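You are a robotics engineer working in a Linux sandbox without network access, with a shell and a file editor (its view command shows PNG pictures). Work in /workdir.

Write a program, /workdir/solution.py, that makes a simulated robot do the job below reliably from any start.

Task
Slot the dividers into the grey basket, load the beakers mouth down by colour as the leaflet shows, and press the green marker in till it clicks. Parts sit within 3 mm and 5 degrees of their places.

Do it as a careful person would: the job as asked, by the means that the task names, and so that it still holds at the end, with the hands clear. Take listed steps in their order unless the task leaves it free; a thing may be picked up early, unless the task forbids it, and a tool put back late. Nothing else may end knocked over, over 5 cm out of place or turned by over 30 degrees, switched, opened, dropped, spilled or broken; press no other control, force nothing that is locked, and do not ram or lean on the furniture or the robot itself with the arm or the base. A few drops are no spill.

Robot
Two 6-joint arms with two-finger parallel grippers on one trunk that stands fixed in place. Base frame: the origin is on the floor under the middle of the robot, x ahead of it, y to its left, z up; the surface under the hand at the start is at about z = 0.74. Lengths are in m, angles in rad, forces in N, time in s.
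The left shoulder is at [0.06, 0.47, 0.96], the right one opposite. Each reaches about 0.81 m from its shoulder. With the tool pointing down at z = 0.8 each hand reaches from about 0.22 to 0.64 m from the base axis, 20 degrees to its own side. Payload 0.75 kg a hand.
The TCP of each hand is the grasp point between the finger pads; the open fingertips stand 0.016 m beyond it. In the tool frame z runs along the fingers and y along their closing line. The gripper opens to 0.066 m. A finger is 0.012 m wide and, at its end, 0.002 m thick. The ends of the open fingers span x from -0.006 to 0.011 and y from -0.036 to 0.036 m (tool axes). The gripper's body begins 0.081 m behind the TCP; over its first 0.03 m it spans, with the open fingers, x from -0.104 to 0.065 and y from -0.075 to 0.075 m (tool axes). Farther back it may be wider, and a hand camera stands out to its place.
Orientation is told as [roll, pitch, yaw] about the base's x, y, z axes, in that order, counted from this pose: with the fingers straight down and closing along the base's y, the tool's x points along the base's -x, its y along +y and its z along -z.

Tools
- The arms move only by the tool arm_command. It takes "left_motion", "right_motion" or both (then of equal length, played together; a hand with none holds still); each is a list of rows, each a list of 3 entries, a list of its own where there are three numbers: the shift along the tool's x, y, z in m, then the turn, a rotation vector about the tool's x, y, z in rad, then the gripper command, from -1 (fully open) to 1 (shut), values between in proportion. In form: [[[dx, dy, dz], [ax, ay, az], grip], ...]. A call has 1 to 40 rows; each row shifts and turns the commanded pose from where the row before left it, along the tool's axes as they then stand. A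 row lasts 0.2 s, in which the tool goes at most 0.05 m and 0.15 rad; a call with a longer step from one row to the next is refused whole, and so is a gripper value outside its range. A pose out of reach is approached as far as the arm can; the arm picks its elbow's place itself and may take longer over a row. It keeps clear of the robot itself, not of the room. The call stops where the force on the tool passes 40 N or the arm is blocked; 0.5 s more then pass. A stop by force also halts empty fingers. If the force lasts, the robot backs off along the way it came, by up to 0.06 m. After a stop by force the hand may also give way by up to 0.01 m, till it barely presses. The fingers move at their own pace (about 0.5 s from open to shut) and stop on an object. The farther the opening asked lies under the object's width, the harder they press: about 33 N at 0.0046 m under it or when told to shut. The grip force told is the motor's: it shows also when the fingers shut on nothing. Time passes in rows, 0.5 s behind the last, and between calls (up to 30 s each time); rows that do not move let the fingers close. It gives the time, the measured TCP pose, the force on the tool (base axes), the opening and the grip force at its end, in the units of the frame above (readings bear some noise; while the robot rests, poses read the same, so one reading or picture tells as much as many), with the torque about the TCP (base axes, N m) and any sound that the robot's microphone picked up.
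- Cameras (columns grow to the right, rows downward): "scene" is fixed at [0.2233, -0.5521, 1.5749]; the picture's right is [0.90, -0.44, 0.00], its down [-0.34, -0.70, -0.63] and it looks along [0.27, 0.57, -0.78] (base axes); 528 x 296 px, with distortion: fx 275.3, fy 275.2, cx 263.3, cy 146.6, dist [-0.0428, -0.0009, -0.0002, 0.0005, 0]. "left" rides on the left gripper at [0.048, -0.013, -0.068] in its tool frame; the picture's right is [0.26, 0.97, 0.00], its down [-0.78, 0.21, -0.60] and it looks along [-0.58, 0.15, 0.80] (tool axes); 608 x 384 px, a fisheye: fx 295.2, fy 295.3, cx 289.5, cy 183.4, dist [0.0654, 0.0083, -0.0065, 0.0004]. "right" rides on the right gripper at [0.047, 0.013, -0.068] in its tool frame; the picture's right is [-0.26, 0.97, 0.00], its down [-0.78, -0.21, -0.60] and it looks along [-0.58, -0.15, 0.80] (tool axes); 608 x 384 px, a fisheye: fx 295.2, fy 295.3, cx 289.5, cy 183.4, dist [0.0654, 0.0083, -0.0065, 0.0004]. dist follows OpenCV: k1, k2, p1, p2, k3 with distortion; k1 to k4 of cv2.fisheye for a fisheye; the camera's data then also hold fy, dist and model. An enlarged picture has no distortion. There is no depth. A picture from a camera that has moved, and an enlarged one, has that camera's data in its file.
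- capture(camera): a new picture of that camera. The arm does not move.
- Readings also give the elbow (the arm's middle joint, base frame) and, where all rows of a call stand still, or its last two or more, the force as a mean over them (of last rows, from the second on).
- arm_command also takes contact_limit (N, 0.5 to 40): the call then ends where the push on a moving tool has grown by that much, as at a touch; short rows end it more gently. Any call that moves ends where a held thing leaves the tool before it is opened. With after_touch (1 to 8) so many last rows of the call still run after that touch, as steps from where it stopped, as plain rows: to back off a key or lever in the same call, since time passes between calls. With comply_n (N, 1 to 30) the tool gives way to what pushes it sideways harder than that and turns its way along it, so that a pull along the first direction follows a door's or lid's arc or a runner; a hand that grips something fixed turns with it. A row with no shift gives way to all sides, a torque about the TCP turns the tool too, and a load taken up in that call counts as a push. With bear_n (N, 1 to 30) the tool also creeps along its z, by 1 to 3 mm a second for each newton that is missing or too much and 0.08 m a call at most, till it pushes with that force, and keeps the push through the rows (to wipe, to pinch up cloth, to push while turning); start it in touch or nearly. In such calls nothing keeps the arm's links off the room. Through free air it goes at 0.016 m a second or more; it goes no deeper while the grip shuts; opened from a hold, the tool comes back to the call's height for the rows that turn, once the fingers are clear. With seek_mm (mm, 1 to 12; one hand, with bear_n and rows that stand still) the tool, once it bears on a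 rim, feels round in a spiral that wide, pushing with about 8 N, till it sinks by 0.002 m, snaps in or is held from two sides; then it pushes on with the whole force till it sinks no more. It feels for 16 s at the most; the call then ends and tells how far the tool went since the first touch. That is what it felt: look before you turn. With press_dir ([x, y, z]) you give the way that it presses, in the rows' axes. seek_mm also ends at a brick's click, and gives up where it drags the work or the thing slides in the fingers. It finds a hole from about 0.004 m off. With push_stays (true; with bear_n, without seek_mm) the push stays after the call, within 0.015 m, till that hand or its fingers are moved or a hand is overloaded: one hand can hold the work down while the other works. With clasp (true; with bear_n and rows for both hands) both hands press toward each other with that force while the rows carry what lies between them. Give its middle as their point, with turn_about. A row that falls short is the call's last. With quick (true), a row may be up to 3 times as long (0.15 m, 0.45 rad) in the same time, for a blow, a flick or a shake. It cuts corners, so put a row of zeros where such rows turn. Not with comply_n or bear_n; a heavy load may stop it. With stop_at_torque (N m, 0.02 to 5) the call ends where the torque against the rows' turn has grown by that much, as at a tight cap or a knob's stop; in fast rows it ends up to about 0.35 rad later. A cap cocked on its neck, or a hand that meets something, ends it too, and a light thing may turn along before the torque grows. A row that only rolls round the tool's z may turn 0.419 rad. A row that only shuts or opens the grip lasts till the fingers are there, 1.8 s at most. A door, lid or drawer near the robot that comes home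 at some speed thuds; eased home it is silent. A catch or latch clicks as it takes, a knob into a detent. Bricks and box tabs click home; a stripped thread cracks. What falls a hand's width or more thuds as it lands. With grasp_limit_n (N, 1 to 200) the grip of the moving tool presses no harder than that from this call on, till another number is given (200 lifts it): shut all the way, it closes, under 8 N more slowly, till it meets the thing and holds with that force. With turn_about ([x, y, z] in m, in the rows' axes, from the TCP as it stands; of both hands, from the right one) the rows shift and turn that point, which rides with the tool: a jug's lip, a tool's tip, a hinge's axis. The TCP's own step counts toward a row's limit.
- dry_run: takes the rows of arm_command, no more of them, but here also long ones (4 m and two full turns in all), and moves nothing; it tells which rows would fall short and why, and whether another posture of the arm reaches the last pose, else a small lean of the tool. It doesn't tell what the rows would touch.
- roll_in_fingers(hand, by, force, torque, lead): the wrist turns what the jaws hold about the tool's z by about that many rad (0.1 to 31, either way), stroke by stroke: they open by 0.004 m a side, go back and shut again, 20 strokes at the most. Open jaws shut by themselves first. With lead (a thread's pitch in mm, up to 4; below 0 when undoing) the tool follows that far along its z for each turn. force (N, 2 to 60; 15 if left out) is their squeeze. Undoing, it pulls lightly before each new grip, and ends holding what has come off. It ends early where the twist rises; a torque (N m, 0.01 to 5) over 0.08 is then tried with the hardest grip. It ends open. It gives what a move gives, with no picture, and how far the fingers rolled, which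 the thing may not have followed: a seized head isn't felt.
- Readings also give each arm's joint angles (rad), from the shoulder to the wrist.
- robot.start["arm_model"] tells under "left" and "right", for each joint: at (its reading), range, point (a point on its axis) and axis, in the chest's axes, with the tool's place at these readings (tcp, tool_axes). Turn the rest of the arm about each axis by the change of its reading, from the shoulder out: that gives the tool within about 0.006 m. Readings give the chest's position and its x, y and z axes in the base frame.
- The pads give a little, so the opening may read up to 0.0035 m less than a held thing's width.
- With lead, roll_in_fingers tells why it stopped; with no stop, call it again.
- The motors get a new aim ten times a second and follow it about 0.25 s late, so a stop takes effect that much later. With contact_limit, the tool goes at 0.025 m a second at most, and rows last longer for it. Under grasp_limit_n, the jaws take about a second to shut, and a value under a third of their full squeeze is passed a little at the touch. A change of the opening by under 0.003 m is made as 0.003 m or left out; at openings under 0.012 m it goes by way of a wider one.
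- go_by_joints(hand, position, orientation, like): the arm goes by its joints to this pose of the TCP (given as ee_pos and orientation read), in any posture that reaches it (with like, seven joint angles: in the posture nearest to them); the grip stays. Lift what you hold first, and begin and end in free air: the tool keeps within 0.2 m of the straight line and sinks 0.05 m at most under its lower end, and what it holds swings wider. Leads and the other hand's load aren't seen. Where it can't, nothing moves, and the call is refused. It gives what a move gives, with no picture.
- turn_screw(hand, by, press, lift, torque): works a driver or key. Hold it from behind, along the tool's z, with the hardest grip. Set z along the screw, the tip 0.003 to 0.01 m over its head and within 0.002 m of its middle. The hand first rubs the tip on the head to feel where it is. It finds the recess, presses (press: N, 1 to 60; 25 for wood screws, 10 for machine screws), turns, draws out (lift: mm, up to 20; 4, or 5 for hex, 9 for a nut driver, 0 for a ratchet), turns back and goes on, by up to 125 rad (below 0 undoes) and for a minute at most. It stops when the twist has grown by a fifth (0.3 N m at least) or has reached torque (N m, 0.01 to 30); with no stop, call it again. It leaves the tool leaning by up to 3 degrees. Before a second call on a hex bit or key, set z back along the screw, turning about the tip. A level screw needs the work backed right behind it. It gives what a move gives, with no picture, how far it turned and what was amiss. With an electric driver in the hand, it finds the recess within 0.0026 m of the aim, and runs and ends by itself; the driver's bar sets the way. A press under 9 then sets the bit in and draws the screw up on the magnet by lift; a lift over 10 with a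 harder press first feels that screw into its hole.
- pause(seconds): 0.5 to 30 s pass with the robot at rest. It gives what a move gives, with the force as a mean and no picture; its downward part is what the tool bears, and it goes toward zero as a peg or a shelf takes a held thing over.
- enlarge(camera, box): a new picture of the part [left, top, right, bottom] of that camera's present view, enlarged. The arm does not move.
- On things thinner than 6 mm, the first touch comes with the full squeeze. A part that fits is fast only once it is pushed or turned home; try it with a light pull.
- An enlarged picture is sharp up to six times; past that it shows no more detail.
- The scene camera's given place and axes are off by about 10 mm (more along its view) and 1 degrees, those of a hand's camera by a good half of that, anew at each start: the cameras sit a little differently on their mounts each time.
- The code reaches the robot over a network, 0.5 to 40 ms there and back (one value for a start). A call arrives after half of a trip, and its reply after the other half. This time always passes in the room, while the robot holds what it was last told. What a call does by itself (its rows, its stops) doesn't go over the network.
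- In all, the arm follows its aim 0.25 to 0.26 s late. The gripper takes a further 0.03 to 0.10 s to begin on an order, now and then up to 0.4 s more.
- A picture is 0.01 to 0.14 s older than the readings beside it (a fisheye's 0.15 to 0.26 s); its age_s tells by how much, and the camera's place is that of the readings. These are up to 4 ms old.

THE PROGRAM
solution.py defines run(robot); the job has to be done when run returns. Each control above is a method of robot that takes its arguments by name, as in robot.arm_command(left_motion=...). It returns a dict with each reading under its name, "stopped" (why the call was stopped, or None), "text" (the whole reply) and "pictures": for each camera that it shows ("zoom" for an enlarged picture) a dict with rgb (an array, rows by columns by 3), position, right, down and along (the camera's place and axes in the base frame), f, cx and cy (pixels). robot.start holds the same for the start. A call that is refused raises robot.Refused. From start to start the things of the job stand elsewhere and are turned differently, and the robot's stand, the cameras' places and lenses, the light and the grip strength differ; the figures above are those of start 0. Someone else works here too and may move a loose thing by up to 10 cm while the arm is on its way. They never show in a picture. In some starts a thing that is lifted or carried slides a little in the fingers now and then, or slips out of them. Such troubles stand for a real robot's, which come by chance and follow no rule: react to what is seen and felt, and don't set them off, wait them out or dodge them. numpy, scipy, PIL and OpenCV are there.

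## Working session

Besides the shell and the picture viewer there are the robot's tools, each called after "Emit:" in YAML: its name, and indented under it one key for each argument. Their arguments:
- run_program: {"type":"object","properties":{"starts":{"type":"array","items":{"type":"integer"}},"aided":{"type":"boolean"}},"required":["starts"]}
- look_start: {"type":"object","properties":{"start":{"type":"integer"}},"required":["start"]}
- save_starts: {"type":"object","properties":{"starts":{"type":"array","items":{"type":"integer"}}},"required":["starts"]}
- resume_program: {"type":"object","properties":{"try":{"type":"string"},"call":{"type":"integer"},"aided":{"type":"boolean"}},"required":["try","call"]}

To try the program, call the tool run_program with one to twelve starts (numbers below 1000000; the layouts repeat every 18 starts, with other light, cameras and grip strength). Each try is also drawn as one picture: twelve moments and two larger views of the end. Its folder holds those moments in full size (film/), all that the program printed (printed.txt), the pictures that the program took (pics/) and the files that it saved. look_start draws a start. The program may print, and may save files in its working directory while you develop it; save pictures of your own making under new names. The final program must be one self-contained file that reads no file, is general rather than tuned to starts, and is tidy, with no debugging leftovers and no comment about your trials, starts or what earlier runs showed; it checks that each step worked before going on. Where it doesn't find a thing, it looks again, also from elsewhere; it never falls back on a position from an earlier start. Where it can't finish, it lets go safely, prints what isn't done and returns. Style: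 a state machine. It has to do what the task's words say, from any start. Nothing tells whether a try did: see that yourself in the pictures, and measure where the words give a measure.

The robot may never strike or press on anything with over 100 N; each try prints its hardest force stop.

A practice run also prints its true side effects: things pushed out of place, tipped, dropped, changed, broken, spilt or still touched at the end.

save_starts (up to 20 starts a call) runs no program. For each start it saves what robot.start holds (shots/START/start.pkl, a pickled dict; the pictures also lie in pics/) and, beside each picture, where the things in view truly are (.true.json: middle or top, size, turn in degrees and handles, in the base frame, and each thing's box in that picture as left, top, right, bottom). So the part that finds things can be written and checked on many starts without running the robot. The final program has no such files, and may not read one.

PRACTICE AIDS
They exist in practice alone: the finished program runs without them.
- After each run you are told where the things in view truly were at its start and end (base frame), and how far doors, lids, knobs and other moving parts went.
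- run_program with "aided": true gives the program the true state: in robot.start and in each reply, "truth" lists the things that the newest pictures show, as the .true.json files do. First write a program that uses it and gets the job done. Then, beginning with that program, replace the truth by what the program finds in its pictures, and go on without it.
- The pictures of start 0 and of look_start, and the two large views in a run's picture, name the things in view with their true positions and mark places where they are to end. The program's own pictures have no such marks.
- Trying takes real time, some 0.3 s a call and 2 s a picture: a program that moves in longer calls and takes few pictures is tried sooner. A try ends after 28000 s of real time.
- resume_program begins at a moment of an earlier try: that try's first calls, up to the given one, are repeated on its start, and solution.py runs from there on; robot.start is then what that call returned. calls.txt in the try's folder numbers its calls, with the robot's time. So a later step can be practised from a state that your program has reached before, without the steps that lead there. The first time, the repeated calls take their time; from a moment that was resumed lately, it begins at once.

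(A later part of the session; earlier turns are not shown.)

```bash
cd /workdir && cat src/p5_plan.py
```

```text
# ----------------------------------------------------------------------------------------------
# Planning
# ----------------------------------------------------------------------------------------------

# A finger's cross-sections in the tool's frame: z, its span along x and how far it stands out from the pad.
FINGER_SECTIONS = ((0.016, -0.004, 0.008, 0.0025), (0.002, -0.007, 0.011, 0.008), (-0.012, -0.011, 0.015, 0.014),
                   (-0.025, -0.016, 0.023, 0.019), (-0.037, -0.020, 0.027, 0.024), (-0.06, -0.026, 0.022, 0.03))
HAND_BODY = np.array([(x, y, z) for x, z in ((0.055, -0.063), (0.065, -0.077)) for y in np.linspace(-0.04, 0.04, 5)]
                     + [(x, y, -0.081) for x in (-0.033, 0, 0.033) for y in np.linspace(-0.075, 0.075, 7)]
                     + [(x, y, -0.097) for x in (-0.104, -0.07) for y in (-0.028, 0, 0.028)])
WRIST = np.vstack([0.048 * heading(np.arange(8) * np.pi / 4) + z * UP for z in (-0.125, -0.16, -0.195)])
TALLEST = TABLE + FLOOR + BEAKER_PROFILE[-1][1]
BODY_FRONT = 0.165
RELAY_COST = 3.0
SLANT_GRASPS = ((0.072, np.arange(20) * 0.1), (0.05, np.arange(7, 22) * 0.1), (0.03, np.arange(12, 32, 2) * 0.1))
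BASKET_LEEWAY = (0.042, 0.42)
RUN_UP = 0.015


class Seat:
    """The place of one part, in the basket's frame."""

    def __init__(self, name, T):
        self.name, self.T = name, T

    def error(self, part, basket):
        """How far the part's middle is from its place here, and by what angle it is turned from that."""
        T = inverse(basket.T @ self.T) @ part.T
        spin = 0 if isinstance(part, Round) else wrap(yaw_of(T), np.pi)
        return np.linalg.norm(apply(T, part.middle) - part.middle), np.hypot(lean_of(T), spin)

    def holds(self, part, basket):
        """Whether a part sits here. The margin for errors of measuring shrinks as it is set anew, and once the marker is in."""
        margin = 0.0001 if basket.marked else max(0.0011 - 0.0002 * part.settings, 0.0001)
        tolerance = 0.003 - margin, 0.06
        return part.name == self.name and not part.unfinished and all(np.less(self.error(part, basket), tolerance))


SEATS = ([Seat('black divider', flat_pose(0, k * CELL_PITCH[1], 0, FLOOR)) for k in (0.5, -0.5)]
         + [Seat('white divider', flat_pose(k * CELL_PITCH[0], 0, np.pi / 2, FLOOR)) for k in (0.5, -0.5)]
         + [Seat(colour + ' beaker', flat_pose(*(CELL_PITCH * [column, row]), 0, FLOOR))
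            for colour, row in (('blue', 1), ('yellow', 0), ('red', -1)) for column in (-1, 0, 1)]
         + [Seat('green marker', shift(SOCKET))])


class Move:
    """One carry: the tool's pose in the part's frame, and the part's poses where it is taken and where it goes.

    It ends in a seat or on the table, and is final if the part is to stay there.
    """

    def __init__(self, arm, part, grasp, start, end, seat=None, final=False):
        self.arm, self.part, self.grasp, self.start, self.end = arm, part, grasp, start, end
        self.seat, self.final, self.opening, self.width = seat, final, part.opening, part.width
        if isinstance(part, Round):
            self.width = 2 * part.radius(apply(grasp, PINCH)[2])


def hand_points(gap):
    fingers = [(x, side * (gap / 2 + y), z) for z, back, front, thick in FINGER_SECTIONS
               for x in np.linspace(back, front, 3) for y in (thick / 6, thick / 2, thick) for side in (-1, 1)]
    return np.vstack([fingers, HAND_BODY, WRIST])


def hand_room(poses, gap, obstacles):
    """How far the hand stays from the table, the robot's body and the obstacles at each of some poses."""
    points = apply_each(poses, hand_points(gap))
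    room = np.minimum(points[..., 2] - TABLE, points[..., 0] - BODY_FRONT)
    for part in obstacles:
        corners = part.corners(0.025)
        near = np.all((points > corners.min(0)) & (points < corners.max(0)), -1)
        room[near] = np.minimum(room[near], part.clearance(points[near]))
    return room.min(1)


def shortfall(value, wanted):
    return np.maximum(1 - value / wanted, 0) ** 2


def stance_costs(arm, poses, gap, obstacles, spare=0.0):
    """How awkward it is to work at each of an array of tool poses: more so after mishaps there, infinitely if impossible."""
    slack = np.minimum(arm.chain.slack(poses) - spare, arm.chain.slack(shift(0, 0, 0.055) @ poses))
    roll, bend, spin = arm.chain.posture(poses)
    tilt = np.arccos(np.clip(-poses[..., 2, 2], -1, 1))
    possible, room = (slack >= 0) & (tilt < 1.02), np.zeros(slack.shape)
    room[possible] = hand_room(poses[possible], gap, obstacles)
    cost = ((tilt / 0.5) ** 2 + 0.1 * spin ** 2 + 0.5 * roll ** 2 + shortfall(bend, 0.8)
            + 0.8 * shortfall(slack, 0.025) + 1.5 * shortfall(slack, 0.008) + 3 * shortfall(room, 0.012))
    for mishap in arm.mishaps:
        cost += np.linalg.norm((poses - mishap) / [1, 1, 1, 0.1], axis=(-2, -1)) < 0.3
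    return np.where(room > 0.0025, cost, np.inf)


class Stances:
    """The best way for an arm to hold a part at a pose, for each of some grasps."""

    def __init__(self, arm, part, T, obstacles, grasps=None, spare=0.0):
        self.arm, self.part = arm, part
        self.grasps = np.array([tool_pose(part.pinch, 0, tilt) for tilt in part.tilts] if grasps is None else grasps)
        turned = np.array([T @ turn(angle) for angle in part.turns])
        costs = stance_costs(arm, turned @ self.grasps[:, None], part.opening, [p for p in obstacles if p is not part], spare)
        self.cost, self.poses = costs.min(1), turned[costs.argmin(1)]

    def cost_to(self, end):
        return np.min(self.cost + end.cost)

    def move_to(self, end, seat, final):
        k = np.argmin(self.cost + end.cost)
        return Move(self.arm, self.part, self.grasps[k], self.poses[k], end.poses[k], seat, final)


def needed_tilt(arm, points):
    """About how far the hand must be tilted to reach some points."""
    distance = np.linalg.norm((points - arm.chain.shoulder)[..., :2], axis=-1)
    return np.arcsin(np.clip((distance - 0.582) / WRIST_TO_TCP, 0, 1))


@functools.cache
def seat_grasps(seat):
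    """Tool poses in the basket's frame that hold a divider in its seat, or the marker beside the loaded beakers."""
    kind = Divider if 'divider' in seat.name else Marker
    poses = np.array([seat.T @ turn(angle) @ tool_pose(kind.pinch, 0, tilt) for tilt in kind.tilts for angle in kind.turns])
    basket = flat_pose(0.5, 0, 0)
    load = [Beaker('red', basket @ other.T) for other in SEATS if 'beaker' in other.name and kind is Marker]
    return poses[hand_room(basket @ poses, kind.opening, load + [Basket(basket)]) > 0.003]


def wall_grasps():
    """Tool poses in the basket's frame, and openings, that pinch the top of a wall or the boss."""
    x, y = BASKET_HALF - WALL / 2
    spots = ([(side * x, along, np.pi / 2, 0.024) for side in (-1, 1) for along in (-0.07, 0, 0.07)]
             + [(along, side * y, 0, 0.024) for side in (-1, 1) for along in (-0.075, 0.075)]
             + [(0, y, 0, 0.024), (0, SOCKET[1] - 0.002, np.pi / 2, 0.048)])
    return [(np.array([tool_pose(np.array([x, y, RIM - 0.008]), yaw + back, tilt)
                       for back in (0, np.pi) for tilt in np.arange(-2, 7) * 0.1]), gap) for x, y, yaw, gap in spots]


class Planner:
    """Chooses which hand takes which part where, and where the basket should stand for that."""

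    def __init__(self, scene):
        self.scene = scene

    def stances(self, arm, part, T, grasps=None):
        spare = 0.006 if isinstance(part, Marker) else 0.0
        return Stances(arm, part, T, self.scene.parts, grasps, spare)

    def takes(self, arm, part):
        """Ways to take a part where it is; a divider just out of reach is taken with a slight lean."""
        T = part.T
        stances = self.stances(arm, part, T)
        if isinstance(part, Divider) and stances.cost.min() > 3:
            side = np.sign(apply(inverse(T), arm.chain.shoulder)[1])
            for lean in np.arange(1, 10) * 0.03:
                leant = self.stances(arm, part, T @ about(part.pinch, pose(rot([-side * lean, 0, 0]))))
                better = leant.cost + 20 * lean < stances.cost
                stances.cost[better], stances.poses[better] = leant.cost[better] + 20 * lean, leant.poses[better]
        return stances

    def stops(self, beaker, count):
        """Places to stand a beaker for a while: empty cells and spots on the bare table. Pairs of pose and seat."""
        scene = self.scene
        cells = [(scene.basket.T @ seat.T, seat) for seat in SEATS if 'beaker' in seat.name]
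        trodden = np.array(scene.trodden)[:, 1]
        grid = np.array([(x, y, TABLE + 0.01) for x in np.arange(0.24, 0.5, 0.02)
                         for y in np.arange(trodden.min(), trodden.max() + 0.01, 0.02)])
        room = np.min([other.clearance(grid) for other in scene.parts if other is not beaker], 0)
        score = np.linalg.norm(grid[:, :2] - [0.33, 0], axis=1) + 0.3 * shortfall(room, 0.09)
        score[(room < 0.055) | (scene.inset(grid) < 0.05)] = np.inf
        spots = best_apart(np.array([flat_pose(x, y, 0) for x, y, _ in grid]), -score, count, 0.035)
        return [cell for cell in cells if not scene.occupant(cell[0], beaker)] + [(T, None) for T in spots]

    def next_move(self, parts, seats):
        """The first carry of the easiest way to bring parts to seats, with a stop on the way if need be."""
        scene, sample = self.scene, parts[0]
        takes = {(arm, part): self.takes(arm, part) for arm in scene.arms for part in parts}
        puts = {(arm, part, seat): self.stances(arm, part, scene.basket.T @ seat.T)
                for arm in scene.arms for part in parts for seat in seats}
        stops = [({arm: Stances(arm, sample, T, scene.parts) for arm in scene.arms}, cell)
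                 for T, cell in (self.stops(None, 6) if isinstance(sample, Beaker) else [])]

        def best_way(part, seat):
            ways = [(takes[arm, part].cost_to(puts[arm, part, seat]), takes[arm, part], puts[arm, part, seat], seat, True)
                    for arm in scene.arms]
            ways += [(RELAY_COST + takes[first, part].cost_to(stop[first]) + stop[second].cost_to(puts[second, part, seat]),
                      takes[first, part], stop[first], cell, False)
                     for stop, cell in stops for first, second in itertools.product(scene.arms, repeat=2) if cell is not seat]
            cost, take, *rest = min(ways, key=lambda way: way[0])
            return cost, take.move_to(*rest)

        def urgency(pair):
            part, seat = pair
            return part.settings > 0 and ways[pair][1].final, not ways[pair][1].final, self.depth(seat)

        ways = {(part, seat): best_way(part, seat) for part in parts for seat in seats}
        count = min(len(parts), len(seats))
        pairings = [list(zip(some, chosen)) for some in itertools.permutations(parts, count)
                    for chosen in itertools.combinations(seats, count)]
        pairs = min(pairings, key=lambda pairs: sum(min(ways[pair][0], 100) for pair in pairs))
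        possible = [pair for pair in pairs if np.isfinite(ways[pair][0])
                    and not (isinstance(sample, Beaker) and scene.occupant(ways[pair][1].end, pair[0]))]
        return ways[max(possible, key=urgency)][1] if possible else None

    def slant_stances(self, arm, beaker, T):
        """Ways to hold a beaker at a pose, at any angle to its axis, from which the open hand can rise past it."""
        grasps = [tool_pose(height * UP, 0, tilt) @ shift(0.004 * UP)
                  for height, tilts in SLANT_GRASPS for tilt in np.r_[tilts, -tilts]]
        passed = [Beaker(beaker.colour, shift(-depth * UP) @ T) for depth in (0, 0.015, 0.03, 0.045)]
        return Stances(arm, beaker, T, self.scene.parts + passed, grasps)

    def righting_move(self, beaker):
        """The first carry of the easiest way to stand a fallen beaker up; it may have to be laid another way round first."""
        arms, spots = self.scene.arms, [T for T, cell in self.stops(beaker, 6) if not cell]
        stands = [self.slant_stances(arm, beaker, T) for arm in arms for T in spots]

        def cheapest(takes, puts):
            ways = [(take.cost_to(put), take, put) for take in takes for put in puts if take.arm is put.arm]
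            return min(ways, key=lambda way: way[0], default=(np.inf, None, None))

        takes = [self.slant_stances(arm, beaker, beaker.T) for arm in arms]
        ways = [cheapest(takes, stands)]
        for spot, angle in itertools.product(spots[:3], np.arange(12) * np.pi / 6) if ways[0][0] > 12 else ():
            laid = [self.slant_stances(arm, beaker, spot @ turn(angle) @ beaker.on_its_side) for arm in arms]
            cost, take, put = cheapest(takes, laid)
            ways.append((cost + RELAY_COST + cheapest(laid, stands)[0], take, put))
        cost, take, put = min(ways, key=lambda way: way[0])
        say('righting %.1f direct %.1f' % (cost, ways[0][0]))
        return take.move_to(put, None, False) if np.isfinite(cost) else None

    def press_move(self, marker):
        """The easiest stance that has the shut fingers' edge flat on the seated marker and little twist on the forearm."""
        seat, others = self.scene.basket.T @ SEATS[-1].T, [part for part in self.scene.parts if part is not marker]
        grasps = np.array([turn(yaw) @ shift(marker.height * UP) @ pose(rot([lean, 0, 0]) @ TOOL_DOWN)
                           @ shift(-FINGERTIP - [0, np.clip(0.04 * lean, -0.002, 0.002), 0])
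                           for yaw in marker.turns for lean in np.arange(-12, 13) * 0.05])
        facing_away = 0.3 * grasps[:, 1, 0]
        costs = np.array([stance_costs(arm, seat @ grasps, 0, others, 0.006) + 6 * arm.chain.posture(seat @ grasps)[0] ** 2
                          + facing_away for arm in self.scene.arms])
        side, k = np.unravel_index(costs.argmin(), costs.shape)
        say('press', side, 'cost %.1f lean %.2f' % (costs.min(), lean_of(grasps[k] @ pose(TOOL_DOWN))), np.array(self.scene.arms[side].chain.posture(seat @ grasps[k])), self.scene.arms[side].chain.slack(seat @ grasps[k]), hand_room((seat @ grasps[k])[None], 0, others))
        return Move(self.scene.arms[side], marker, grasps[k], seat, seat, SEATS[-1], True) if np.isfinite(costs.min()) else None

    def berth(self, arm, T, liked):
        """The pose T for the part in a hand, turned the way that suits the hand, or None if no way will do."""
        part, grasp = arm.load, inverse(arm.hold)
        obstacles = [other for other in self.scene.parts if other is not part]
        nearest = max((T @ turn(angle) for angle in part.turns), key=lambda turned: turned[:3, 0] @ liked[:3, 0])
        tool = nearest @ grasp
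        if arm.chain.slack(tool) > -part.overreach and hand_room(tool[None], part.opening, obstacles)[0] > -0.002:
            return nearest
        stances = Stances(arm, part, T, obstacles, [grasp])
        return stances.poses[0] if np.isfinite(stances.cost[0]) else None

    def move_on(self, arm, seats):
        """Where the part that a hand holds can go: to one of the seats, or else to a stop. A divider may be tipped for it."""
        scene, part = self.scene, arm.load
        tips = np.arange(-8, 9) * 0.06 if isinstance(part, Divider) else np.zeros(1)
        grasps = [inverse(arm.hold) @ about(PINCH, pose(rot([0, tip, 0]))) for tip in tips]
        places = [(scene.basket.T @ seat.T, seat, True) for seat in sorted(seats, key=self.depth, reverse=True)
                  if seat.name == part.name]
        if isinstance(part, Beaker):
            places = [place for place in places if not scene.occupant(place[0], part)]
            places += [(T, cell, False) for T, cell in self.stops(part, 25)]
        for T, *rest in places:
            stances = Stances(arm, part, T, scene.parts, grasps)
            k = np.argmin(stances.cost + 0.5 * (tips != 0) + np.abs(tips))
            if np.isfinite(stances.cost[k]):
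                return Move(arm, part, stances.grasps[k], part.T, stances.poses[k], *rest)
        return None

    def depth(self, seat):
        """How far a seat lies from the nearer shoulder; the far ones are filled first."""
        return min(np.linalg.norm(apply(self.scene.basket.T, seat.T[:3, 3]) - arm.chain.shoulder) for arm in self.scene.arms)

    def strains(self, baskets, seats):
        """How hard the seats are to reach with the basket at each of some poses; above 1 it is better moved."""
        left, worst = self.scene.left.chain, np.zeros(len(baskets))
        for seat in seats:
            if 'beaker' in seat.name:
                strain = np.min([needed_tilt(arm, (baskets @ seat.T)[:, :3, 3]) for arm in self.scene.arms], 0) / 0.55
            else:
                poses = baskets[:, None] @ seat_grasps(seat)
                slack = np.minimum(left.slack(poses) - 0.008, left.slack(shift(0, 0, 0.055) @ poses) - 0.002)
                tilt = np.arccos(np.clip(-poses[..., 2, 2], -1, 1))
                strain = np.where(slack > 0, tilt / 0.5 + 0.5 * shortfall(slack, 0.015), 3 - 5 * np.maximum(slack, -0.2)).min(1)
            worst = np.maximum(worst, strain)
        return worst

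    def basket_move(self, seats, least):
        """A drag that brings the seats into easier reach, if their strain is above least and there is one."""
        start, home = self.scene.basket.T, self.scene.basket_home
        now = self.strains(start[None], seats)[0]
        if now <= least:
            return None
        shifts = [(0, 0)] + list(itertools.product((0.022, BASKET_LEEWAY[0], 0.07, 0.1, 0.14), np.arange(16) * np.pi / 8))
        ways = np.array([(*way, angle) for way in shifts for angle in np.arange(-4, 5) * BASKET_LEEWAY[1] / 4])
        goals = np.array([shift(length * heading(way)) @ home @ turn(angle) for length, way, angle in ways])
        beyond, moves = ways[:, 0] / BASKET_LEEWAY[0], inverse(start) @ goals
        costs = (np.maximum(self.strains(goals, seats), 0.6) + 2 * np.linalg.norm(moves[:, :2, 3], axis=1)
                 + 0.3 * np.abs(moves[:, 1, 0]) + (beyond > 1.01) * (0.8 + 0.2 * beyond))
        costs[np.linalg.norm(moves[:, :2, 3], axis=1) + 0.12 * np.abs(moves[:, 1, 0]) < 0.008] = np.inf
        for k in np.argsort(costs)[:np.sum(costs < now - 0.1)]:
            move = self.clear_way(goals[k]) and self.drag_to(goals[k])
            if move:
                return move
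        return None

    def basket_return(self):
        """A push with the open fingertips against a wall that brings the basket nearer to where it stood, if there is one."""
        scene, start, ways = self.scene, self.scene.basket.T, [(np.inf, None)]
        others = [part for part in scene.parts if part is not scene.basket]
        outside = [part for part in others if not scene.in_basket(part)]
        for arm, yaw in itertools.product(scene.arms, np.arange(4) * np.pi / 2):
            length = heading(yaw) @ apply(inverse(start), scene.basket_home[:3, 3]) - 0.008
            goal, touch = start @ shift(length * heading(yaw)), (RIM - 0.014) * UP - heading(yaw) * [*(BASKET_HALF + 0.008), 0]
            if length > 0.005 and self.clear_way(goal):
                grasps = np.array([tool_pose(touch, yaw, tilt) for tilt in np.arange(3, 8) * 0.1])
                costs = (stance_costs(arm, start @ shift(-RUN_UP * heading(yaw)) @ grasps, OPEN_GAP, others, 0.005)
                         + stance_costs(arm, goal @ grasps, OPEN_GAP, outside, 0.005))
                ways.append((costs.min() - 100 * length, Move(arm, scene.basket, grasps[costs.argmin()], start, goal)))
        say('returns', np.array([way[0] for way in ways]))
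        return min(ways, key=lambda way: way[0])[1]

    def clear_way(self, goal):
        """Whether the basket can slide to a pose without meeting anything, going farther back than it has been or overhanging."""
        scene, start = self.scene, self.scene.basket.T
        outline = Edges()
        outline.rectangle([0, 0, 0.01], [BASKET_HALF[0], 0, 0], [0, BASKET_HALF[1], 0], 0.02, UP)
        outline = np.vstack([outline.point, box_corners([[*-BASKET_HALF, 0.01], [*BASKET_HALF, 0.01]]), box_corners(BOSS)])
        points = np.array([apply(between(start, goal, share), outline) for share in np.linspace(0, 1, 5)])
        inset, back = scene.inset(points).min(1), max(apply(T, outline)[:, 0].max() for T in (start, scene.basket_home))
        if points[..., 0].max() > back + 0.002 or inset.min() < min(0, inset[0] - 0.001):
            return False
        for part in scene.parts:
            if part is not scene.basket and not scene.in_basket(part):
                room = part.clearance(points).min(1) - (0.022 if isinstance(part, Marker) else 0)
                if room.min() < min(0.012, room[0] - 0.001):
                    return False
        return True

    def drag_to(self, goal):
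        scene, best, lowest = self.scene, None, np.inf
        outside = [part for part in scene.parts if part is not scene.basket and not scene.in_basket(part)]
        inside = [part for part in scene.parts if scene.in_basket(part)]
        for arm, (grasps, gap) in itertools.product([arm for arm in scene.arms if not arm.holds], wall_grasps()):
            costs = (stance_costs(arm, scene.basket.T @ grasps, gap, outside + inside, 0.005)
                     + stance_costs(arm, goal @ grasps, gap, outside, 0.005))
            spins = [arm.chain.posture(T @ grasps)[2] for T in (scene.basket.T, goal)]
            costs[np.abs(spins[0] - spins[1]) > 2] = np.inf
            if costs.min() < lowest:
                best, lowest = Move(arm, scene.basket, grasps[costs.argmin()], scene.basket.T, goal), costs.min()
                best.opening, best.width = gap, gap - 0.0175
        return best
```

```bash
cd /workdir && cat src/p7_job.py
```

```text
# ----------------------------------------------------------------------------------------------
# The job
# ----------------------------------------------------------------------------------------------

HOVER = TALLEST + 0.035
ALONG_PADS = np.array([1, 0, 1, 0, 1, 0])
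ACROSS_PADS = np.array([0, 1, 0, 1, 0, 1])
MOST_TROUBLES = 12
MOST_DRAGS = 6
MOST_NUDGES = 4
MOST_CARRIES = 8
MOST_PRESSES = 8
CAP_LEVER = 1.6


class State(enum.Enum):
    CALIBRATE = 'calibrate'
    SCAN = 'scan'
    CHOOSE = 'choose'
    PICK = 'pick'
    DRAG = 'drag'
    NUDGE = 'nudge'
    SLOT = 'slot'
    SET = 'set_down'
    INSERT = 'insert'
    PRESS = 'press'
    CHECK = 'check'
    INSPECT = 'inspect'
    RECOVER = 'recover'
    PUT_BACK = 'put_back'
    FINISH = 'finish'
    DONE = 'done'


CARRY = {Basket: State.DRAG, Divider: State.SLOT, Beaker: State.SET, Marker: State.INSERT}


def is_down(heights):
    """Whether a divider whose ends are seen at these heights stands on the basket's floor."""
    return heights.mean() < 0.003 and heights.max() < 0.005


class Job:
    """The state machine: each state is a method that gives the next state, and any trouble leads to RECOVER."""

    def __init__(self, robot):
        self.robot, self.scene = robot, Scene(robot)
        self.planner = Planner(self.scene)
        self.move, self.inspected, self.counts = None, False, collections.Counter()
        self.last_seen = SCAN_SPOTS[0]

    def run(self):
        state = State.CALIBRATE
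        while state is not State.DONE:
            say(state.name)
            try:
                state = getattr(self, state.value)()
            except (Trouble, self.robot.Refused) as trouble:
                say('TROUBLE', trouble)
                print(f'{state.name.lower()}: {trouble}')
                self.counts['troubles in a row'] += 1
                if state is State.PICK or state in CARRY.values():
                    self.move.arm.mishaps.append((self.move.start if state is State.PICK else self.move.end) @ self.move.grasp)
                if state is State.FINISH:
                    state = State.DONE
                else:
                    state = State.RECOVER if self.counts['troubles in a row'] < MOST_TROUBLES else State.FINISH
        for seat in self.empty_seats():
            print(f'not done: a {seat.name} is not in its place')
        if self.scene.basket_home is not None and self.scene.basket_strayed():
            print('not done: the basket is not back where it stood')

    def seated(self, part):
        return not self.scene.is_held(part) and any(seat.holds(part, self.scene.basket) for seat in SEATS)

    def empty_seats(self):
        things = [part for part in self.scene.things if not self.scene.is_held(part)]
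        return [seat for seat in SEATS if not any(seat.holds(part, self.scene.basket) for part in things)]

    # -- Finding and choosing -------------------------------------------------------------------

    def calibrate(self):
        self.counts['calibrations'] += 1
        if self.counts['calibrations'] > 4:
            return State.FINISH
        self.scene.calibrate()
        self.scene.find_front()
        return State.SCAN

    def scan(self):
        self.counts['scans'] += 1
        self.scene.scan(self.last_seen, (0.0, 0.8, -0.8, 1.4)[(self.counts['scans'] - 1) % 4])
        return State.CHOOSE

    def choose(self):
        scene, empty = self.scene, self.empty_seats()
        holder = next((arm for arm in scene.arms if arm.holds), None)
        if not empty and scene.basket_strayed() and self.counts['nudges'] < MOST_NUDGES:
            self.move = self.planner.basket_return()
            if self.move:
                return State.NUDGE
        before_marker = len(empty) == 1 and not holder
        if (not empty or before_marker) and not self.inspected:
            return State.INSPECT
        if not empty:
            return State.FINISH
        name = empty[0].name
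        seats = [seat for seat in empty if seat.name == name]
        parts = [part for part in scene.named(name) if not self.seated(part)]
        if len(parts) < len(seats) and self.counts['scans'] < 4 and not holder:
            return State.SCAN
        self.counts['scans'] = 0
        if holder:
            self.move = self.planner.move_on(holder, empty)
            if self.move:
                return CARRY[type(self.move.part)]
        elif any(isinstance(part, Marker) and scene.in_basket(part) for part in parts):
            self.move = self.planner.press_move(parts[0])
            if self.move:
                return State.PRESS if self.counts['presses'] < MOST_PRESSES else State.FINISH
            parts = []
        self.move = self.next_move(empty, seats, [] if holder else parts)
        if not self.move or self.counts[self.move.part.name] > MOST_CARRIES * max(1, len(scene.named(self.move.part.name))):
            return State.PUT_BACK if holder else State.FINISH
        say('move', self.move.arm.side, self.move.part.name, 'from', self.move.start[:3, 3] * 1e3, 'to', self.move.end[:3, 3] * 1e3, 'final' if self.move.final else 'cell' if self.move.seat else '', 'tilt %.2f' % np.arcsin(self.move.grasp[0, 2]))
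        return State.PICK

    def next_move(self, empty, seats, parts):
        """Stands a fallen beaker up, or brings the basket into reach, or else takes one of some parts towards its seats."""
        planner, standing = self.planner, [part for part in parts if not part.toppled]
        move = next(filter(None, (planner.righting_move(part) for part in self.scene.things if part.toppled and parts)), None)
        if not move and self.counts['drags'] < MOST_DRAGS:
            stage = [seat for seat in empty if ('divider' in seat.name) == ('divider' in seats[0].name)]
            move = planner.basket_move(stage, 1.0 if self.counts['drags'] < 3 else 2.0)
        return move or (planner.next_move(standing, seats) if standing else None)

    # -- Taking ---------------------------------------------------------------------------------

    def confirm(self, arm, part):
        """Looks at a part from above it, and tells whether it is about where it was."""
        scene = self.scene
        view = scene.look(arm)
        if isinstance(part, Round):
            scene.review(view)
            shade = 0.15 * scene.in_basket(part)
            there = part in scene.things and (scene.sight(scene.look(arm, part.corners(0.012)), part, 0.009, shade) or part.toppled)
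            if not there:
                self.mislay(part, arm)
        elif scene.on_stand(part):
            there = not scene.stand_has_moved(view)
            if not there:
                scene.forget_stand()
        else:
            there = scene.sight_basket(view)
            if not there:
                scene.find_basket(arm)
        return there

    def mislay(self, part, arm):
        """Forgets a part that is not where it was thought to be."""
        scene = self.scene
        inside = scene.in_basket(part)
        if part in scene.things:
            scene.things.remove(part)
        if inside:
            scene.review(scene.find_basket(arm))

    def pick(self):
        scene, move = self.scene, self.move
        arm, part, planned = move.arm, move.part, move.part.T
        self.last_seen = part.place
        self.counts[part.name] += 1
        scene.park(scene.other(arm))
        arm.set_gap(move.opening)
        goal = move.start @ move.grasp
        scene.travel(arm, goal, 0.06 if part.toppled else HOVER - apply(goal, PINCH)[2])
        if not self.confirm(arm, part):
            arm.mishaps.append(goal)
            return State.CHOOSE
        pinch = apply(goal, PINCH)
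        way = apply(part.T @ inverse(planned), pinch) - pinch
        if np.linalg.norm(way) > 0.008:
            return State.CHOOSE
        start = shift(way) @ about(pinch, turn(yaw_of(part.T @ inverse(planned)))) @ move.start
        goal = start @ move.grasp
        arm.hoist(goal, 0.03)
        arm.settle(arm.above(goal, 0.03), level=0.002, height=0.006, tries=3)
        arm.hoist(goal, 0, 0.01)
        if not arm.settle(goal) and np.linalg.norm(arm.miss(goal)[:3]) > 0.005:
            raise Trouble(f'the {arm.side} hand cannot get round the {part.name}')
        arm.set_gap(0, part.squeeze)
        say('  gap', arm.gap * 1e3, arm.miss(goal) * 1e3)
        if not max(move.width - 0.005, 0.0012) < arm.gap < move.width + 0.004:
            scene.things = [other for other in scene.things if other is not part]
            raise Trouble(f'the {arm.side} hand has missed the {part.name}')
        if part is not scene.basket:
            miss = pose_vector(inverse(arm.tool) @ goal)
            arm.bear(part, arm.tool @ small_pose(miss * ALONG_PADS) @ inverse(move.grasp))
            part.origin, self.inspected = start, False
            arm.hoist(goal, 0.025, 0.007, free=False)
        return CARRY[type(part)]

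    # -- Carrying and putting -------------------------------------------------------------------

    def drag(self):
        """Slides the basket, which the hand holds by a wall, to where its seats are in better reach."""
        scene, move = self.scene, self.move
        arm, grasp = move.arm, inverse(scene.basket.T) @ move.arm.tool
        self.counts['drags'] += 1
        try:
            arm.line(move.end @ grasp, 0.004, free=False)
            arm.relax()
        finally:
            scene.shift_base(scene.basket, levelled(arm.tool @ inverse(grasp)))
        arm.set_gap(move.opening)
        scene.find_basket(arm)
        return State.CHOOSE

    def nudge(self):
        """Pushes the loaded basket back towards where it stood, in one brisk stroke so that it does not judder."""
        scene, move = self.scene, self.move
        arm, back = move.arm, shift(RUN_UP * unit((move.start - move.end)[:3, 3]))
        ready = back @ move.start @ move.grasp
        self.counts['nudges'] += 1
        scene.park(scene.other(arm))
        scene.rise(arm)
        arm.set_gap(OPEN_GAP)
        scene.travel(arm, ready, HOVER - apply(ready, PINCH)[2])
        if not self.confirm(arm, scene.basket) or np.linalg.norm(scene.basket.place - move.start[:3, 3]) > 0.005:
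            return State.CHOOSE
        arm.hoist(ready, 0, 0.01)
        arm.settle(ready, level=0.002, tries=3)
        self.inspected = False
        arm.line(move.end @ move.grasp, free=False)
        scene.shift_base(scene.basket, levelled(arm.tool @ inverse(move.grasp)))
        arm.line(back @ arm.tool, 0.005, free=False)
        scene.find_basket(arm)
        return State.CHOOSE

    def goal(self):
        """The tool's pose that has the held part at its destination."""
        move = self.move
        move.end = self.planner.berth(move.arm, self.scene.basket.T @ move.seat.T if move.seat else move.end, move.end)
        if move.end is None:
            raise Trouble(f'the {move.part.name} cannot be put down as it is held')
        return move.end @ inverse(move.arm.hold)

    def feet(self):
        return apply(self.move.arm.hold, self.move.part.feet)

    def look_down(self):
        """A picture from the carrying hand. The basket is placed anew by it, or else by one from the watching hand."""
        scene, arm = self.scene, self.move.arm
        view, trust = scene.look(arm), 0.0 if isinstance(self.move.part, Beaker) else 1.0
        if self.move.seat and not scene.sight_basket(view, trust) and not scene.sight_basket(scene.look(scene.other(arm)), 0):
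            raise Trouble('the basket is not where it was')
        return view

    def post_watcher(self):
        """Has the other hand watch a seat from the side; after trouble, from elsewhere."""
        scene, move = self.scene, self.move
        watcher, aside = scene.other(move.arm), (0, 1, -1)[self.counts['troubles in a row'] % 3]
        if isinstance(move.part, Divider):
            scene.aim_across(watcher, move.end @ shift(0.045 * UP) @ turn(0.3 * aside), 0.6)
        elif move.seat:
            scene.aim(watcher, (move.end[:3, 3] + scene.basket.place) / 2 + 0.04 * UP, 0.34, 0.7 * aside, 0.2)

    def bring(self):
        """Carries the part to above its destination."""
        scene, move = self.scene, self.move
        goal = move.end @ move.grasp
        scene.park(scene.other(move.arm))
        scene.travel(move.arm, goal, TALLEST + 0.02 - move.end[2, 3] - move.part.feet[:, 2].min())
        self.post_watcher()
        return self.look_down()

    def measure_load(self, view):
        """Measures how the part sits in the fingers, by a view from their own hand or else from the watching one."""
        scene, arm = self.scene, self.move.arm
        if not scene.sight_load(view, arm, ALONG_PADS + ACROSS_PADS) and self.move.seat:
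            self.watch()

    def come_to(self, height, level):
        """Brings the part's feet to some height straight above their place."""
        arm, goal = self.move.arm, self.goal()
        arm.line(arm.above(goal, arm.tool[2, 3] - goal[2, 3]))
        arm.hoist(goal, height, 0.01)
        arm.settle(arm.above(goal, height), self.feet(), level)

    def let_go(self):
        arm, part = self.move.arm, self.move.part
        if not isinstance(part, Beaker):
            arm.relax()
        arm.set_gap(part.opening)
        part.T, part.unfinished = self.move.end, not self.move.final
        part.settings += 1
        self.counts['troubles in a row'] = 0
        return State.CHECK

    def side_view(self):
        """A picture of the part and the basket from the hand that does not carry."""
        scene = self.scene
        view = scene.look(scene.other(self.move.arm), np.vstack([self.move.part.corners(0.01), scene.basket.corners()]))
        if not scene.sight_basket(view, 0):
            raise Trouble('the basket is not where it was')
        return view

    def watch(self):
        """Measures from the side how the part has slid or tipped in the fingers; gives its feet's heights over their places."""
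        scene, arm, view = self.scene, self.move.arm, self.side_view()
        if not scene.sight_load(view, arm, ALONG_PADS):
            closer = scene.look(view.arm, arm.load.corners(0.015))
            closer.pose = view.pose
            if not scene.sight_load(closer, arm, ALONG_PADS):
                raise Trouble(f'the {arm.load.name} is not to be made out in the hand')
        feet = apply(inverse(self.move.end) @ arm.load.T, arm.load.feet)
        say('  feet', feet.ravel() * 1e3)
        return feet[:, 2]

    def tip_back(self):
        """Tips the divider in the fingers till it is held as planned, by bearing its lower end on the basket's rim."""
        move, arm, divider = self.move, self.move.arm, self.move.part
        planned = move.end @ move.grasp
        low, high = sorted(apply(planned, self.feet()), key=lambda foot: foot[2])
        drop, pinch = (high - low)[2] / 2, apply(inverse(arm.hold), PINCH)
        if drop < 0.005:
            return
        way = 0.025 * unit((low - high) * [1, 1, 0]) + (RIM - FLOOR) * UP
        goal = arm.above(shift(way + apply(move.end, pinch) - apply(planned, PINCH)) @ planned, 0)
        arm.hoist(arm.tool, max(0.0, goal[2, 3] + drop + 0.012 - arm.tool[2, 3]), 0.007, free=False)
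        arm.line(arm.above(goal, arm.tool[2, 3] - goal[2, 3]))
        arm.hoist(goal, drop + 0.006, 0.01)
        arm.lower(goal, step=0.004)
        arm.bear(divider, shift(apply(arm.tool, PINCH) - apply(move.end, pinch)) @ move.end)
        arm.hoist(goal, 0.018, 0.007, free=False)
        say('  tipped back', drop * 1e3)
        self.watch()

    def slot(self):
        """Slots the divider into its grooves, with the other hand's camera watching from the side."""
        arm, entry = self.move.arm, RIM - FLOOR + 0.005
        self.bring()
        self.watch()
        for _ in range(4):
            self.tip_back()
            self.come_to(entry + 0.002, 0.0015)
            self.look_down()
            self.watch()
            goal, middle = self.goal(), self.feet().mean(0)
            arm.settle(arm.above(goal, entry), self.feet(), 0.0005)
            arm.lower(arm.above(goal, entry - 0.018), middle, 0.005)
            say('  in', arm.miss(goal, middle) * 1e3)
            if self.watch().max() < entry - 0.013:
                arm.lower(goal, middle)
                arm.push(goal, 4.0, middle)
                say('  down', arm.miss(goal, middle) * 1e3)
                if is_down(self.watch()):
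                    return self.let_go()
            arm.hoist(goal, entry + 0.012, 0.007, free=False)
            self.watch()
        raise Trouble('the divider does not go into its grooves')

    def set_down(self):
        """Stands the beaker in its cell, or on the table for the other hand."""
        scene, move, arm = self.scene, self.move, self.move.arm
        view = self.bring()
        self.measure_load(view)
        scene.review(view)
        if scene.occupant(move.end, move.part):
            raise Trouble('something stands where the beaker is to go')
        self.come_to(0.06, 0.002)
        self.measure_load(self.look_down())
        self.come_to(0.012, 0.0015)
        goal, foot = arm.above(self.goal(), 0.0015), self.feet()[0]
        arm.line(goal, 0.004)
        arm.settle(goal, [foot], 0.0005, 0.0012)
        say('  down', arm.miss(goal, foot) * 1e3)
        if arm.miss(goal, foot)[2] < -0.008:
            raise Trouble('the beaker does not get down to the floor')
        return self.let_go()

    def insert(self):
        """Sets the marker's pin in the socket and lets go."""
        scene, arm, marker = self.scene, self.move.arm, self.move.part
        self.bring()
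        scene.sounds.clear()
        self.measure_load(scene.look(arm, marker.corners(0.012)))
        for _ in range(3):
            self.come_to(PIN_LENGTH + 0.006, 0.0015)
            self.look_down()
            self.measure_load(scene.look(arm, marker.corners(0.012)))
            goal, pin = self.goal(), self.feet()[0]
            arm.settle(arm.above(goal, PIN_LENGTH + 0.003), [pin], 0.0005)
            arm.lower(arm.above(goal, MARKER_STROKE - 0.002), pin, 0.003, 0.005, 0.7)
            self.measure_load(scene.look(arm, marker.corners(0.012)))
            say('  in', arm.miss(goal, pin) * 1e3, (apply(inverse(self.move.end) @ marker.T, marker.feet[0]) - marker.feet[0]) * 1e3)
            if (marker.place - self.move.end[:3, 3])[2] < MARKER_STROKE + 0.0013:
                self.let_go()
                marker.T, marker.unfinished = shift(MARKER_STROKE * UP) @ marker.T, True
                arm.hoist(arm.tool, 0.03, 0.006, free=False)
                self.move = self.planner.press_move(marker)
                return State.PRESS if self.move else State.CHOOSE
            arm.hoist(goal, PIN_LENGTH + 0.012, 0.005, free=False)
        raise Trouble('the marker does not go into its socket')

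    def sight_cap(self):
        """Lifts the hand off the marker, and measures how far that is from its seat."""
        scene, arm, marker = self.scene, self.move.arm, self.move.part
        arm.hoist(arm.tool, self.move.end[2, 3] + 0.046 - apply(arm.tool, FINGERTIP)[2], 0.006, free=False)
        arm.set_gap(marker.opening)
        offset = scene.sight_in_socket(self.look_down(), marker)
        return scene.sight_in_socket(self.side_view(), marker) if offset is None else offset

    def bear_on_cap(self, offset, upright, most):
        """Sets the shut fingertips on the cap, draws it upright and presses ever harder while it stays so, till it clicks."""
        scene, arm, axes = self.scene, self.move.arm, self.scene.basket.T[:3, :3]
        stance = scene.basket.T @ self.move.seat.T @ self.move.grasp
        goal = aim = shift(axes @ [*upright, offset[2]]) @ stance
        touch, force = shift(axes @ [*(CAP_LEVER * (offset[:2] - upright)), 0]) @ goal, 3
        scene.sounds.clear()
        arm.set_gap(0)
        arm.line(arm.above(touch, arm.tool[2, 3] - touch[2, 3]))
        arm.hoist(touch, 0.004, 0.005)
        arm.settle(arm.above(touch, 0.004), [FINGERTIP], 0.0005, 0.001)
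        arm.line(touch, 0.002, free=False)
        say('  touch', arm.miss(touch, FINGERTIP) * 1e3, (touch - goal)[:2, 3] * 1e3)
        arm.push(touch, force, FINGERTIP)
        say('  push', force, arm.miss(touch, FINGERTIP) * 1e3, arm.reply[arm.side + '_ft_force'])
        for _ in range(16):
            arm.push(shift(-(arm.miss(goal, FINGERTIP)[2] + 0.001) * UP) @ aim, force, FINGERTIP)
            say('  push', force, arm.miss(goal, FINGERTIP) * 1e3, arm.reply[arm.side + '_ft_force'])
            drift = arm.miss(goal, FINGERTIP)[:2]
            aim = shift(*(0.6 * drift), 0) @ aim
            force += 3 * (np.linalg.norm(drift) < 0.0012)
            if 'snap' in scene.sounds or force > most or np.linalg.norm(drift) > 0.005:
                break
        arm.relax()

    def press(self):
        """Presses the marker in till it clicks, and looks that it stays down."""
        scene, arm, marker, upright = self.scene, self.move.arm, self.move.part, None
        scene.park(scene.other(arm))
        scene.travel(arm, self.move.end @ self.move.grasp, 0.03)
        self.post_watcher()
        while True:
            offset = self.sight_cap()
            if 'snap' in scene.sounds and (offset is None or offset[2] < 0.75 * MARKER_STROKE):
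                marker.T, marker.unfinished, marker.fixed = scene.basket.T @ shift(SOCKET), False, True
                scene.basket.marked = True
                say('placed', marker.name, [0], offset)
                return State.CHOOSE
            self.counts['presses'] += 1
            if offset is None or self.counts['presses'] > MOST_PRESSES:
                scene.things.remove(marker)
                raise Trouble('the marker has not clicked')
            upright = 0.6 * offset[:2] if upright is None else 0.5 * upright
            self.bear_on_cap(offset, upright, min(22 + 3 * self.counts['presses'], 34))

    # -- Checking -------------------------------------------------------------------------------

    def check(self):
        """Draws the hand back and looks where the part has come to rest."""
        scene, arm, part = self.scene, self.move.arm, self.move.part
        self.last_seen = part.place
        arm.hoist(arm.tool, HOVER - apply(arm.tool, PINCH)[2], 0.01)
        if isinstance(part, Divider):
            view, seat = self.side_view(), scene.basket.T @ self.move.seat.T
            T, fit = part.locate_held(view, scene.parts, 0.0006)
            feet = apply(inverse(seat) @ T, part.feet)
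            say('  seated %.2f %d' % (fit.match, fit.count), feet.ravel() * 1e3)
            note('part', part.name, T, T, view.pose)
            if not part.good(fit):
                scene.things.remove(part)
            elif np.abs(feet[:, 1]).max() > 0.005 or not is_down(feet[:, 2]):
                part.T, part.unfinished = T, True
        else:
            scene.examine(part, arm)
        say('placed', part.name, self.move.seat and np.array(self.move.seat.error(part, scene.basket)) * 1e3, self.seated(part))
        return State.CHOOSE

    def inspect(self):
        """Measures all beakers in the basket once more, each from above."""
        scene = self.scene
        unseen = {part: inverse(scene.basket.T) @ part.T for part in scene.things if isinstance(part, Beaker) and scene.in_basket(part)}
        while unseen:
            chosen = max(unseen, key=lambda part: part.place[1])
            view = scene.examine(chosen, min(scene.arms, key=lambda arm: np.linalg.norm(chosen.place - arm.chain.shoulder)))
            for part in list(unseen):
                clear = view.overlooks(part.place, 0.88) and part.coloured(view, scene.parts)[0] > 0.9
                if part is chosen or part not in scene.things or (clear and scene.sight(view, part)):
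                    before = scene.basket.T @ unseen.pop(part)
                    if np.linalg.norm(before[:3, 3] - part.place) < 0.002:
                        part.T = between(before, part.T, 0.5)
        self.inspected = True
        return State.CHOOSE

    def recover(self):
        """Gets the hands clear, and looks again at what a hand had to do with."""
        scene = self.scene
        for arm in scene.arms:
            arm.wait()
            if arm.load and not arm.holds:
                self.last_seen = arm.load.place
                scene.things.remove(arm.load)
                arm.load = None
            if not arm.load and arm.grip == 1:
                arm.set_gap(min(arm.gap + 0.016, OPEN_GAP))
            try:
                scene.rise(arm)
            except Trouble:
                arm.shrug()
        if scene.front is None:
            return State.CALIBRATE
        scene.review(scene.find_basket(next(arm for arm in scene.arms if not arm.load)))
        return State.CHOOSE

    def put_back(self):
        """Sets what a hand holds down where it was taken."""
        scene = self.scene
        for arm in [arm for arm in scene.arms if arm.holds]:
            part, goal = arm.load, arm.load.origin @ inverse(arm.hold)
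            scene.park(scene.other(arm))
            scene.travel(arm, goal, 0.03)
            arm.settle(arm.above(goal, 0.03), apply(arm.hold, part.feet))
            arm.lower(arm.above(goal, 0))
            arm.relax()
            arm.set_gap(part.opening)
            part.T = part.origin
            scene.rise(arm)
        return State.CHOOSE

    def finish(self):
        """Empties the hands and takes them away."""
        self.put_back()
        for arm in self.scene.arms:
            self.scene.park(arm)
        return State.DONE


def run(robot):
    Job(robot).run()
```

```bash
cd /workdir && cat dev/t_r.py; cat dev/x6.py; cat dev/lib.py; cat dev/wrap.py; ls runs | tail -20
```

```text
from lib import *
from lay import truth_of
src=open('t_plan.py').read(); exec(src[src.index('class A'):src.index('for s in (map')])
rng=np.random.default_rng(1)
for s in map(int,sys.argv[1:]):
    st=pickle.load(open(f'/workdir/shots/{s}/start.pkl','rb')); sc=Sc(); sc.arms=sc.left,sc.right=A(st,'left'),A(st,'right'); t0=time.time()
    for t in truth_of(s):
        n=t['name']
        if 'basket' in n: sc.basket=Basket(true_basket(t))
        elif n.endswith('beaker'): sc.things.append(Beaker(n.split()[0],flat_pose(*t['centre'][:2],0)))
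        elif n=='green marker': sc.things.append(Marker(flat_pose(*t['centre'][:2],0,TABLE+0.014)))
    v=View(st['pictures']['scene']); L=brink_lengths(v,lines); sc.front=lines[L.argmax()]; sc.trodden=[p.place for p in sc.things]
    pl=Planner(sc); out=[]
    for b in [p for p in sc.things if isinstance(p,Beaker)]:
        T0=b.T; yaw=rng.uniform(-np.pi,np.pi); b.T=T0@turn(yaw)@b.on_its_side; o='%.0f/%.0f:'%(100*min(np.linalg.norm((T0[:3,3]-a.chain.shoulder)[:2]) for a in sc.arms),np.degrees(yaw))
        for k in range(3):
            m=pl.righting_move(b)
            if not m: o+='FAIL'; break
            tl=[np.degrees(np.arccos(-(T@m.grasp)[2,2])) for T in (m.start,m.end)]
            o+='%s%.0f>%.0f'%(m.arm.side[0],*tl); b.T=m.end
            if not b.toppled: break
        out.append(o); b.T=T0
    print(s,' '.join(out),'%.0fs'%(time.time()-t0))


# test harness: lets the first beaker of each colour fall, to practise standing it up again
_set_down = Job.set_down
_dropped = set()
def _dropping_set_down(self):
    scene, arm, part = self.scene, self.move.arm, self.move.part
    if part.colour in _dropped or (part.place[0] < 0.38 and not (part.colour != 'blue' and self.move.seat)) or abs(self.move.grasp[0, 2]) > 0.6:
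        return _set_down(self)
    _dropped.add(part.colour)
    rng = np.random.default_rng(int(abs(part.place[0]) * 1e5))
    if part.colour != 'blue' and self.move.seat:
        scene.travel(arm, self.move.end @ self.move.grasp, 0.11)
        arm.line(shift(0.022 * heading(np.array(rng.uniform(0, 6.3)))) @ arm.tool)
    else:
        arm.hoist(arm.tool, 0.025)
        for _ in range(50):
            goal = about(apply(arm.tool, PINCH), pose(rot(0.62 * heading(np.array(rng.uniform(0, 6.3)))))) @ arm.tool
            if arm.chain.slack(goal) > 0 and hand_room(goal[None], 0.06, [p for p in scene.parts if p is not part])[0] > 0.005:
                arm.line(goal); break
    say('TROUBLE', 'test drop')
    arm.grip = -1.0
    try:
        arm._send(arm._rows(np.eye(4)) * 3)
    except Slipped:
        pass
    arm.wait(1.0); arm.load = None
    self.last_seen = part.place; scene.things.remove(part)
    return State.RECOVER
Job.set_down = _dropping_set_down
import sys, pickle, glob, time
sys.path.insert(0,'/workdir/dev')
for _f in sorted(glob.glob('/workdir/src/p*.py')): exec(compile(open(_f).read(), _f, 'exec'))
from mont import mont
np.set_printoptions(precision=2,suppress=True,linewidth=170)
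def load(run): return pickle.load(open(glob.glob(f'/workdir/runs/{run}/log.pkl')[0],'rb'))
def rpose(r,h): return pose(Rotation.from_euler('xyz', r[h + '_orientation']).as_matrix() @ TOOL_DOWN, r[h + '_ee_pos'])
def true_basket(t):
    T=flat_pose(*t['centre'][:2],np.radians(t['yaw'])); return T@shift(0,0.013,0)
def draw(view, edges, T, im=None, col=(0,255,0), s=1):
    if im is None:
        im=view.rgb.copy(); im[view.blocked>0]=im[view.blocked>0]*0.7+np.array([40,0,40])
        if s!=1: im=cv2.resize(im,None,fx=s,fy=s,interpolation=cv2.INTER_CUBIC)
    uv=view.project(apply(T,edges.point))
    for u in uv[view.inside(uv,1)]:
        u=np.round((u+0.5)*s-0.5).astype(int); im[u[1],u[0]]=col
        if s>1: im[u[1]:u[1]+2,u[0]:u[0]+2]=col
    return im
CAMERA_MOUNT = {'left': pose(rot([-0.54395, -0.4188, 1.26416]), [0.0474, -0.0126, -0.0678]),
                'right': pose(rot([-0.44819, -0.5825, 1.75955]), [0.0474, 0.0126, -0.0678])}
def last(s='*'): return sorted(glob.glob(f'/workdir/runs/*_start{s}'))[-1].split('/')[-1]
def view_of(e):
    p=dict(e[3]); p['rgb']=cv2.imdecode(p['rgb'],1); v=View(p); v.pose=e[4]['pose']; v.info=e[4]; block_fingers(v,e[4]['mount'],e[4]['gap']); return v
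def fits_of(log):
    out=[];v=None
    for e in log:
        if e[0]=='view': v=e
        if e[0]=='note' and e[1]=='part': out.append((v,)+e[2:])
    return out
def make(name,T):
    return Divider(name.split()[0],T) if 'divider' in name else Marker(T) if 'marker' in name else Beaker(name.split()[0],T)
def bright(im,g=0.6): return np.uint8(255*(im/255.)**g)
import os
def say(*a):
    if os.environ.get('V'): print(*a)
def note(*a): pass


# ---- development only: log of everything ----
import pickle, traceback, time as _time, sys as _sys
LOG = []
def note(*a):
    LOG.append(('note',) + a)
_look = Arm.look
def _logged_look(self, box=None):
    v = _look(self, box)
    LOG.append(('view', self.side, _sys._getframe(1).f_code.co_name + '/' + _sys._getframe(2).f_code.co_name, SPY.picture, dict(pose=v.pose.copy(), mount=self.mount.copy(), gap=self.gap, q=self.q.copy(), tool=self.tool, clock=self.reply['clock'], parts=[(p.name, p.T.copy()) for p in SCENE[0].parts], others=[(a.side, a.tool, a.gap) for a in SCENE[0].arms]), SPY.truth))
    return v
Arm.look = _logged_look
SCENE = []
_init = Scene.__init__
def _scene_init(self, robot):
    _init(self, robot); SCENE[:] = [self]
Scene.__init__ = _scene_init
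class Spy:
    def __init__(s, robot):
        s.robot, s.start, s.Refused = robot, robot.start, robot.Refused
        s.truth = robot.start.get('truth'); s.picture = None; s.clock = 0; s.known = {}
    def __getattr__(s, name):
        f = getattr(s.robot, name)
        def call(**kw):
            if s.clock > 3300: raise RuntimeError('too long')
            r = f(**kw)
            if r.get('pictures'):
                s.picture = dict(list(r['pictures'].values())[0]); s.truth = r.get('truth')
                s.picture['rgb'] = cv2.imencode('.png', s.picture['rgb'])[1]
            else:
                s.clock = r.get('clock', s.clock)
                LOG.append(('call', name, {k: (v if 'motion' not in k else len(v)) for k, v in kw.items()}, {k: v for k, v in r.items() if k not in ('pictures', 'truth')}))
                extra = [l for l in r['text'].split('\n') if l.split(':')[0].split('_')[0].split(' ')[0] not in ('clock', 'left', 'right', 'chest', 'stops') or 'short' in l]
                if extra or r.get('stopped'): say('  [%s %s]' % (list(kw)[0][:5], ' | '.join(extra)[:200]))
            return r
        return call
_lines = []
def say(*a):
    np.set_printoptions(precision=2, suppress=True, linewidth=200)
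    _lines.append('%6.1f ' % SPY.clock + ' '.join(str(x) for x in a)); note('say', _lines[-1])
    if a[0] in ('placed', 'RECOVER') and SPY.start.get('truth'): _truth()
def _truth():
    t = SPY.robot.capture(camera='scene').get('truth') or []
    note('truth', t); return t
def _verdict():
    t = _truth(); old = [x for e in LOG[::-1] if e[0] == 'view' and e[5] for x in e[5]][:400]
    b = [x for x in t + old if 'basket' in x['name']][0]
    B = flat_pose(*b['centre'][:2], np.radians(b['yaw'])) @ shift(0, 0.013, 0); out = []
    for seat in SEATS:
        c, k = seat.name.split(); up = {'divider': 0.022, 'beaker': 0.044, 'marker': 0.0025}[k]
        want = apply(B @ seat.T, up * UP); x = next((x for x in t + old if c in x['name'] and k in x['name'] and np.linalg.norm(x['centre'] - want) < 0.02), None)
        tilt = x and min(x['tilt'], 180 - x['tilt'])
        out.append('?' if x is None else '%.1f%s%s' % (1e3 * np.linalg.norm(x['centre'] - want), '/%d' % tilt if tilt > 1 else '', '' if any(x is y for y in t) else 'o'))
    say('TRUTH', ' '.join(out))
_run = run
def run(robot):
    global SPY
    SPY = Spy(robot); t0 = _time.time()
    try:
        _run(SPY)
    except Exception:
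        say(traceback.format_exc()); print(traceback.format_exc()[-600:])
    finally:
        if robot.start.get('truth'):
            try: _verdict()
            except Exception: say(traceback.format_exc())
        say('wall %.0f' % (_time.time() - t0))
        LOG.append(('start', {k: v for k, v in robot.start.items() if k != 'pictures'}))
        pickle.dump(LOG, open('log.pkl', 'wb')); open('say.txt', 'w').write('\n'.join(_lines) + '\n')
025_start95
026_start105
026_start129
027_start104
027_start110
027_start113
027_start114
027_start116
027_start120
027_start123
027_start124
027_start127
027_start141
027_start147
027_start165
028_start165
029_start165
030_start165
031_start165
032_start165
```

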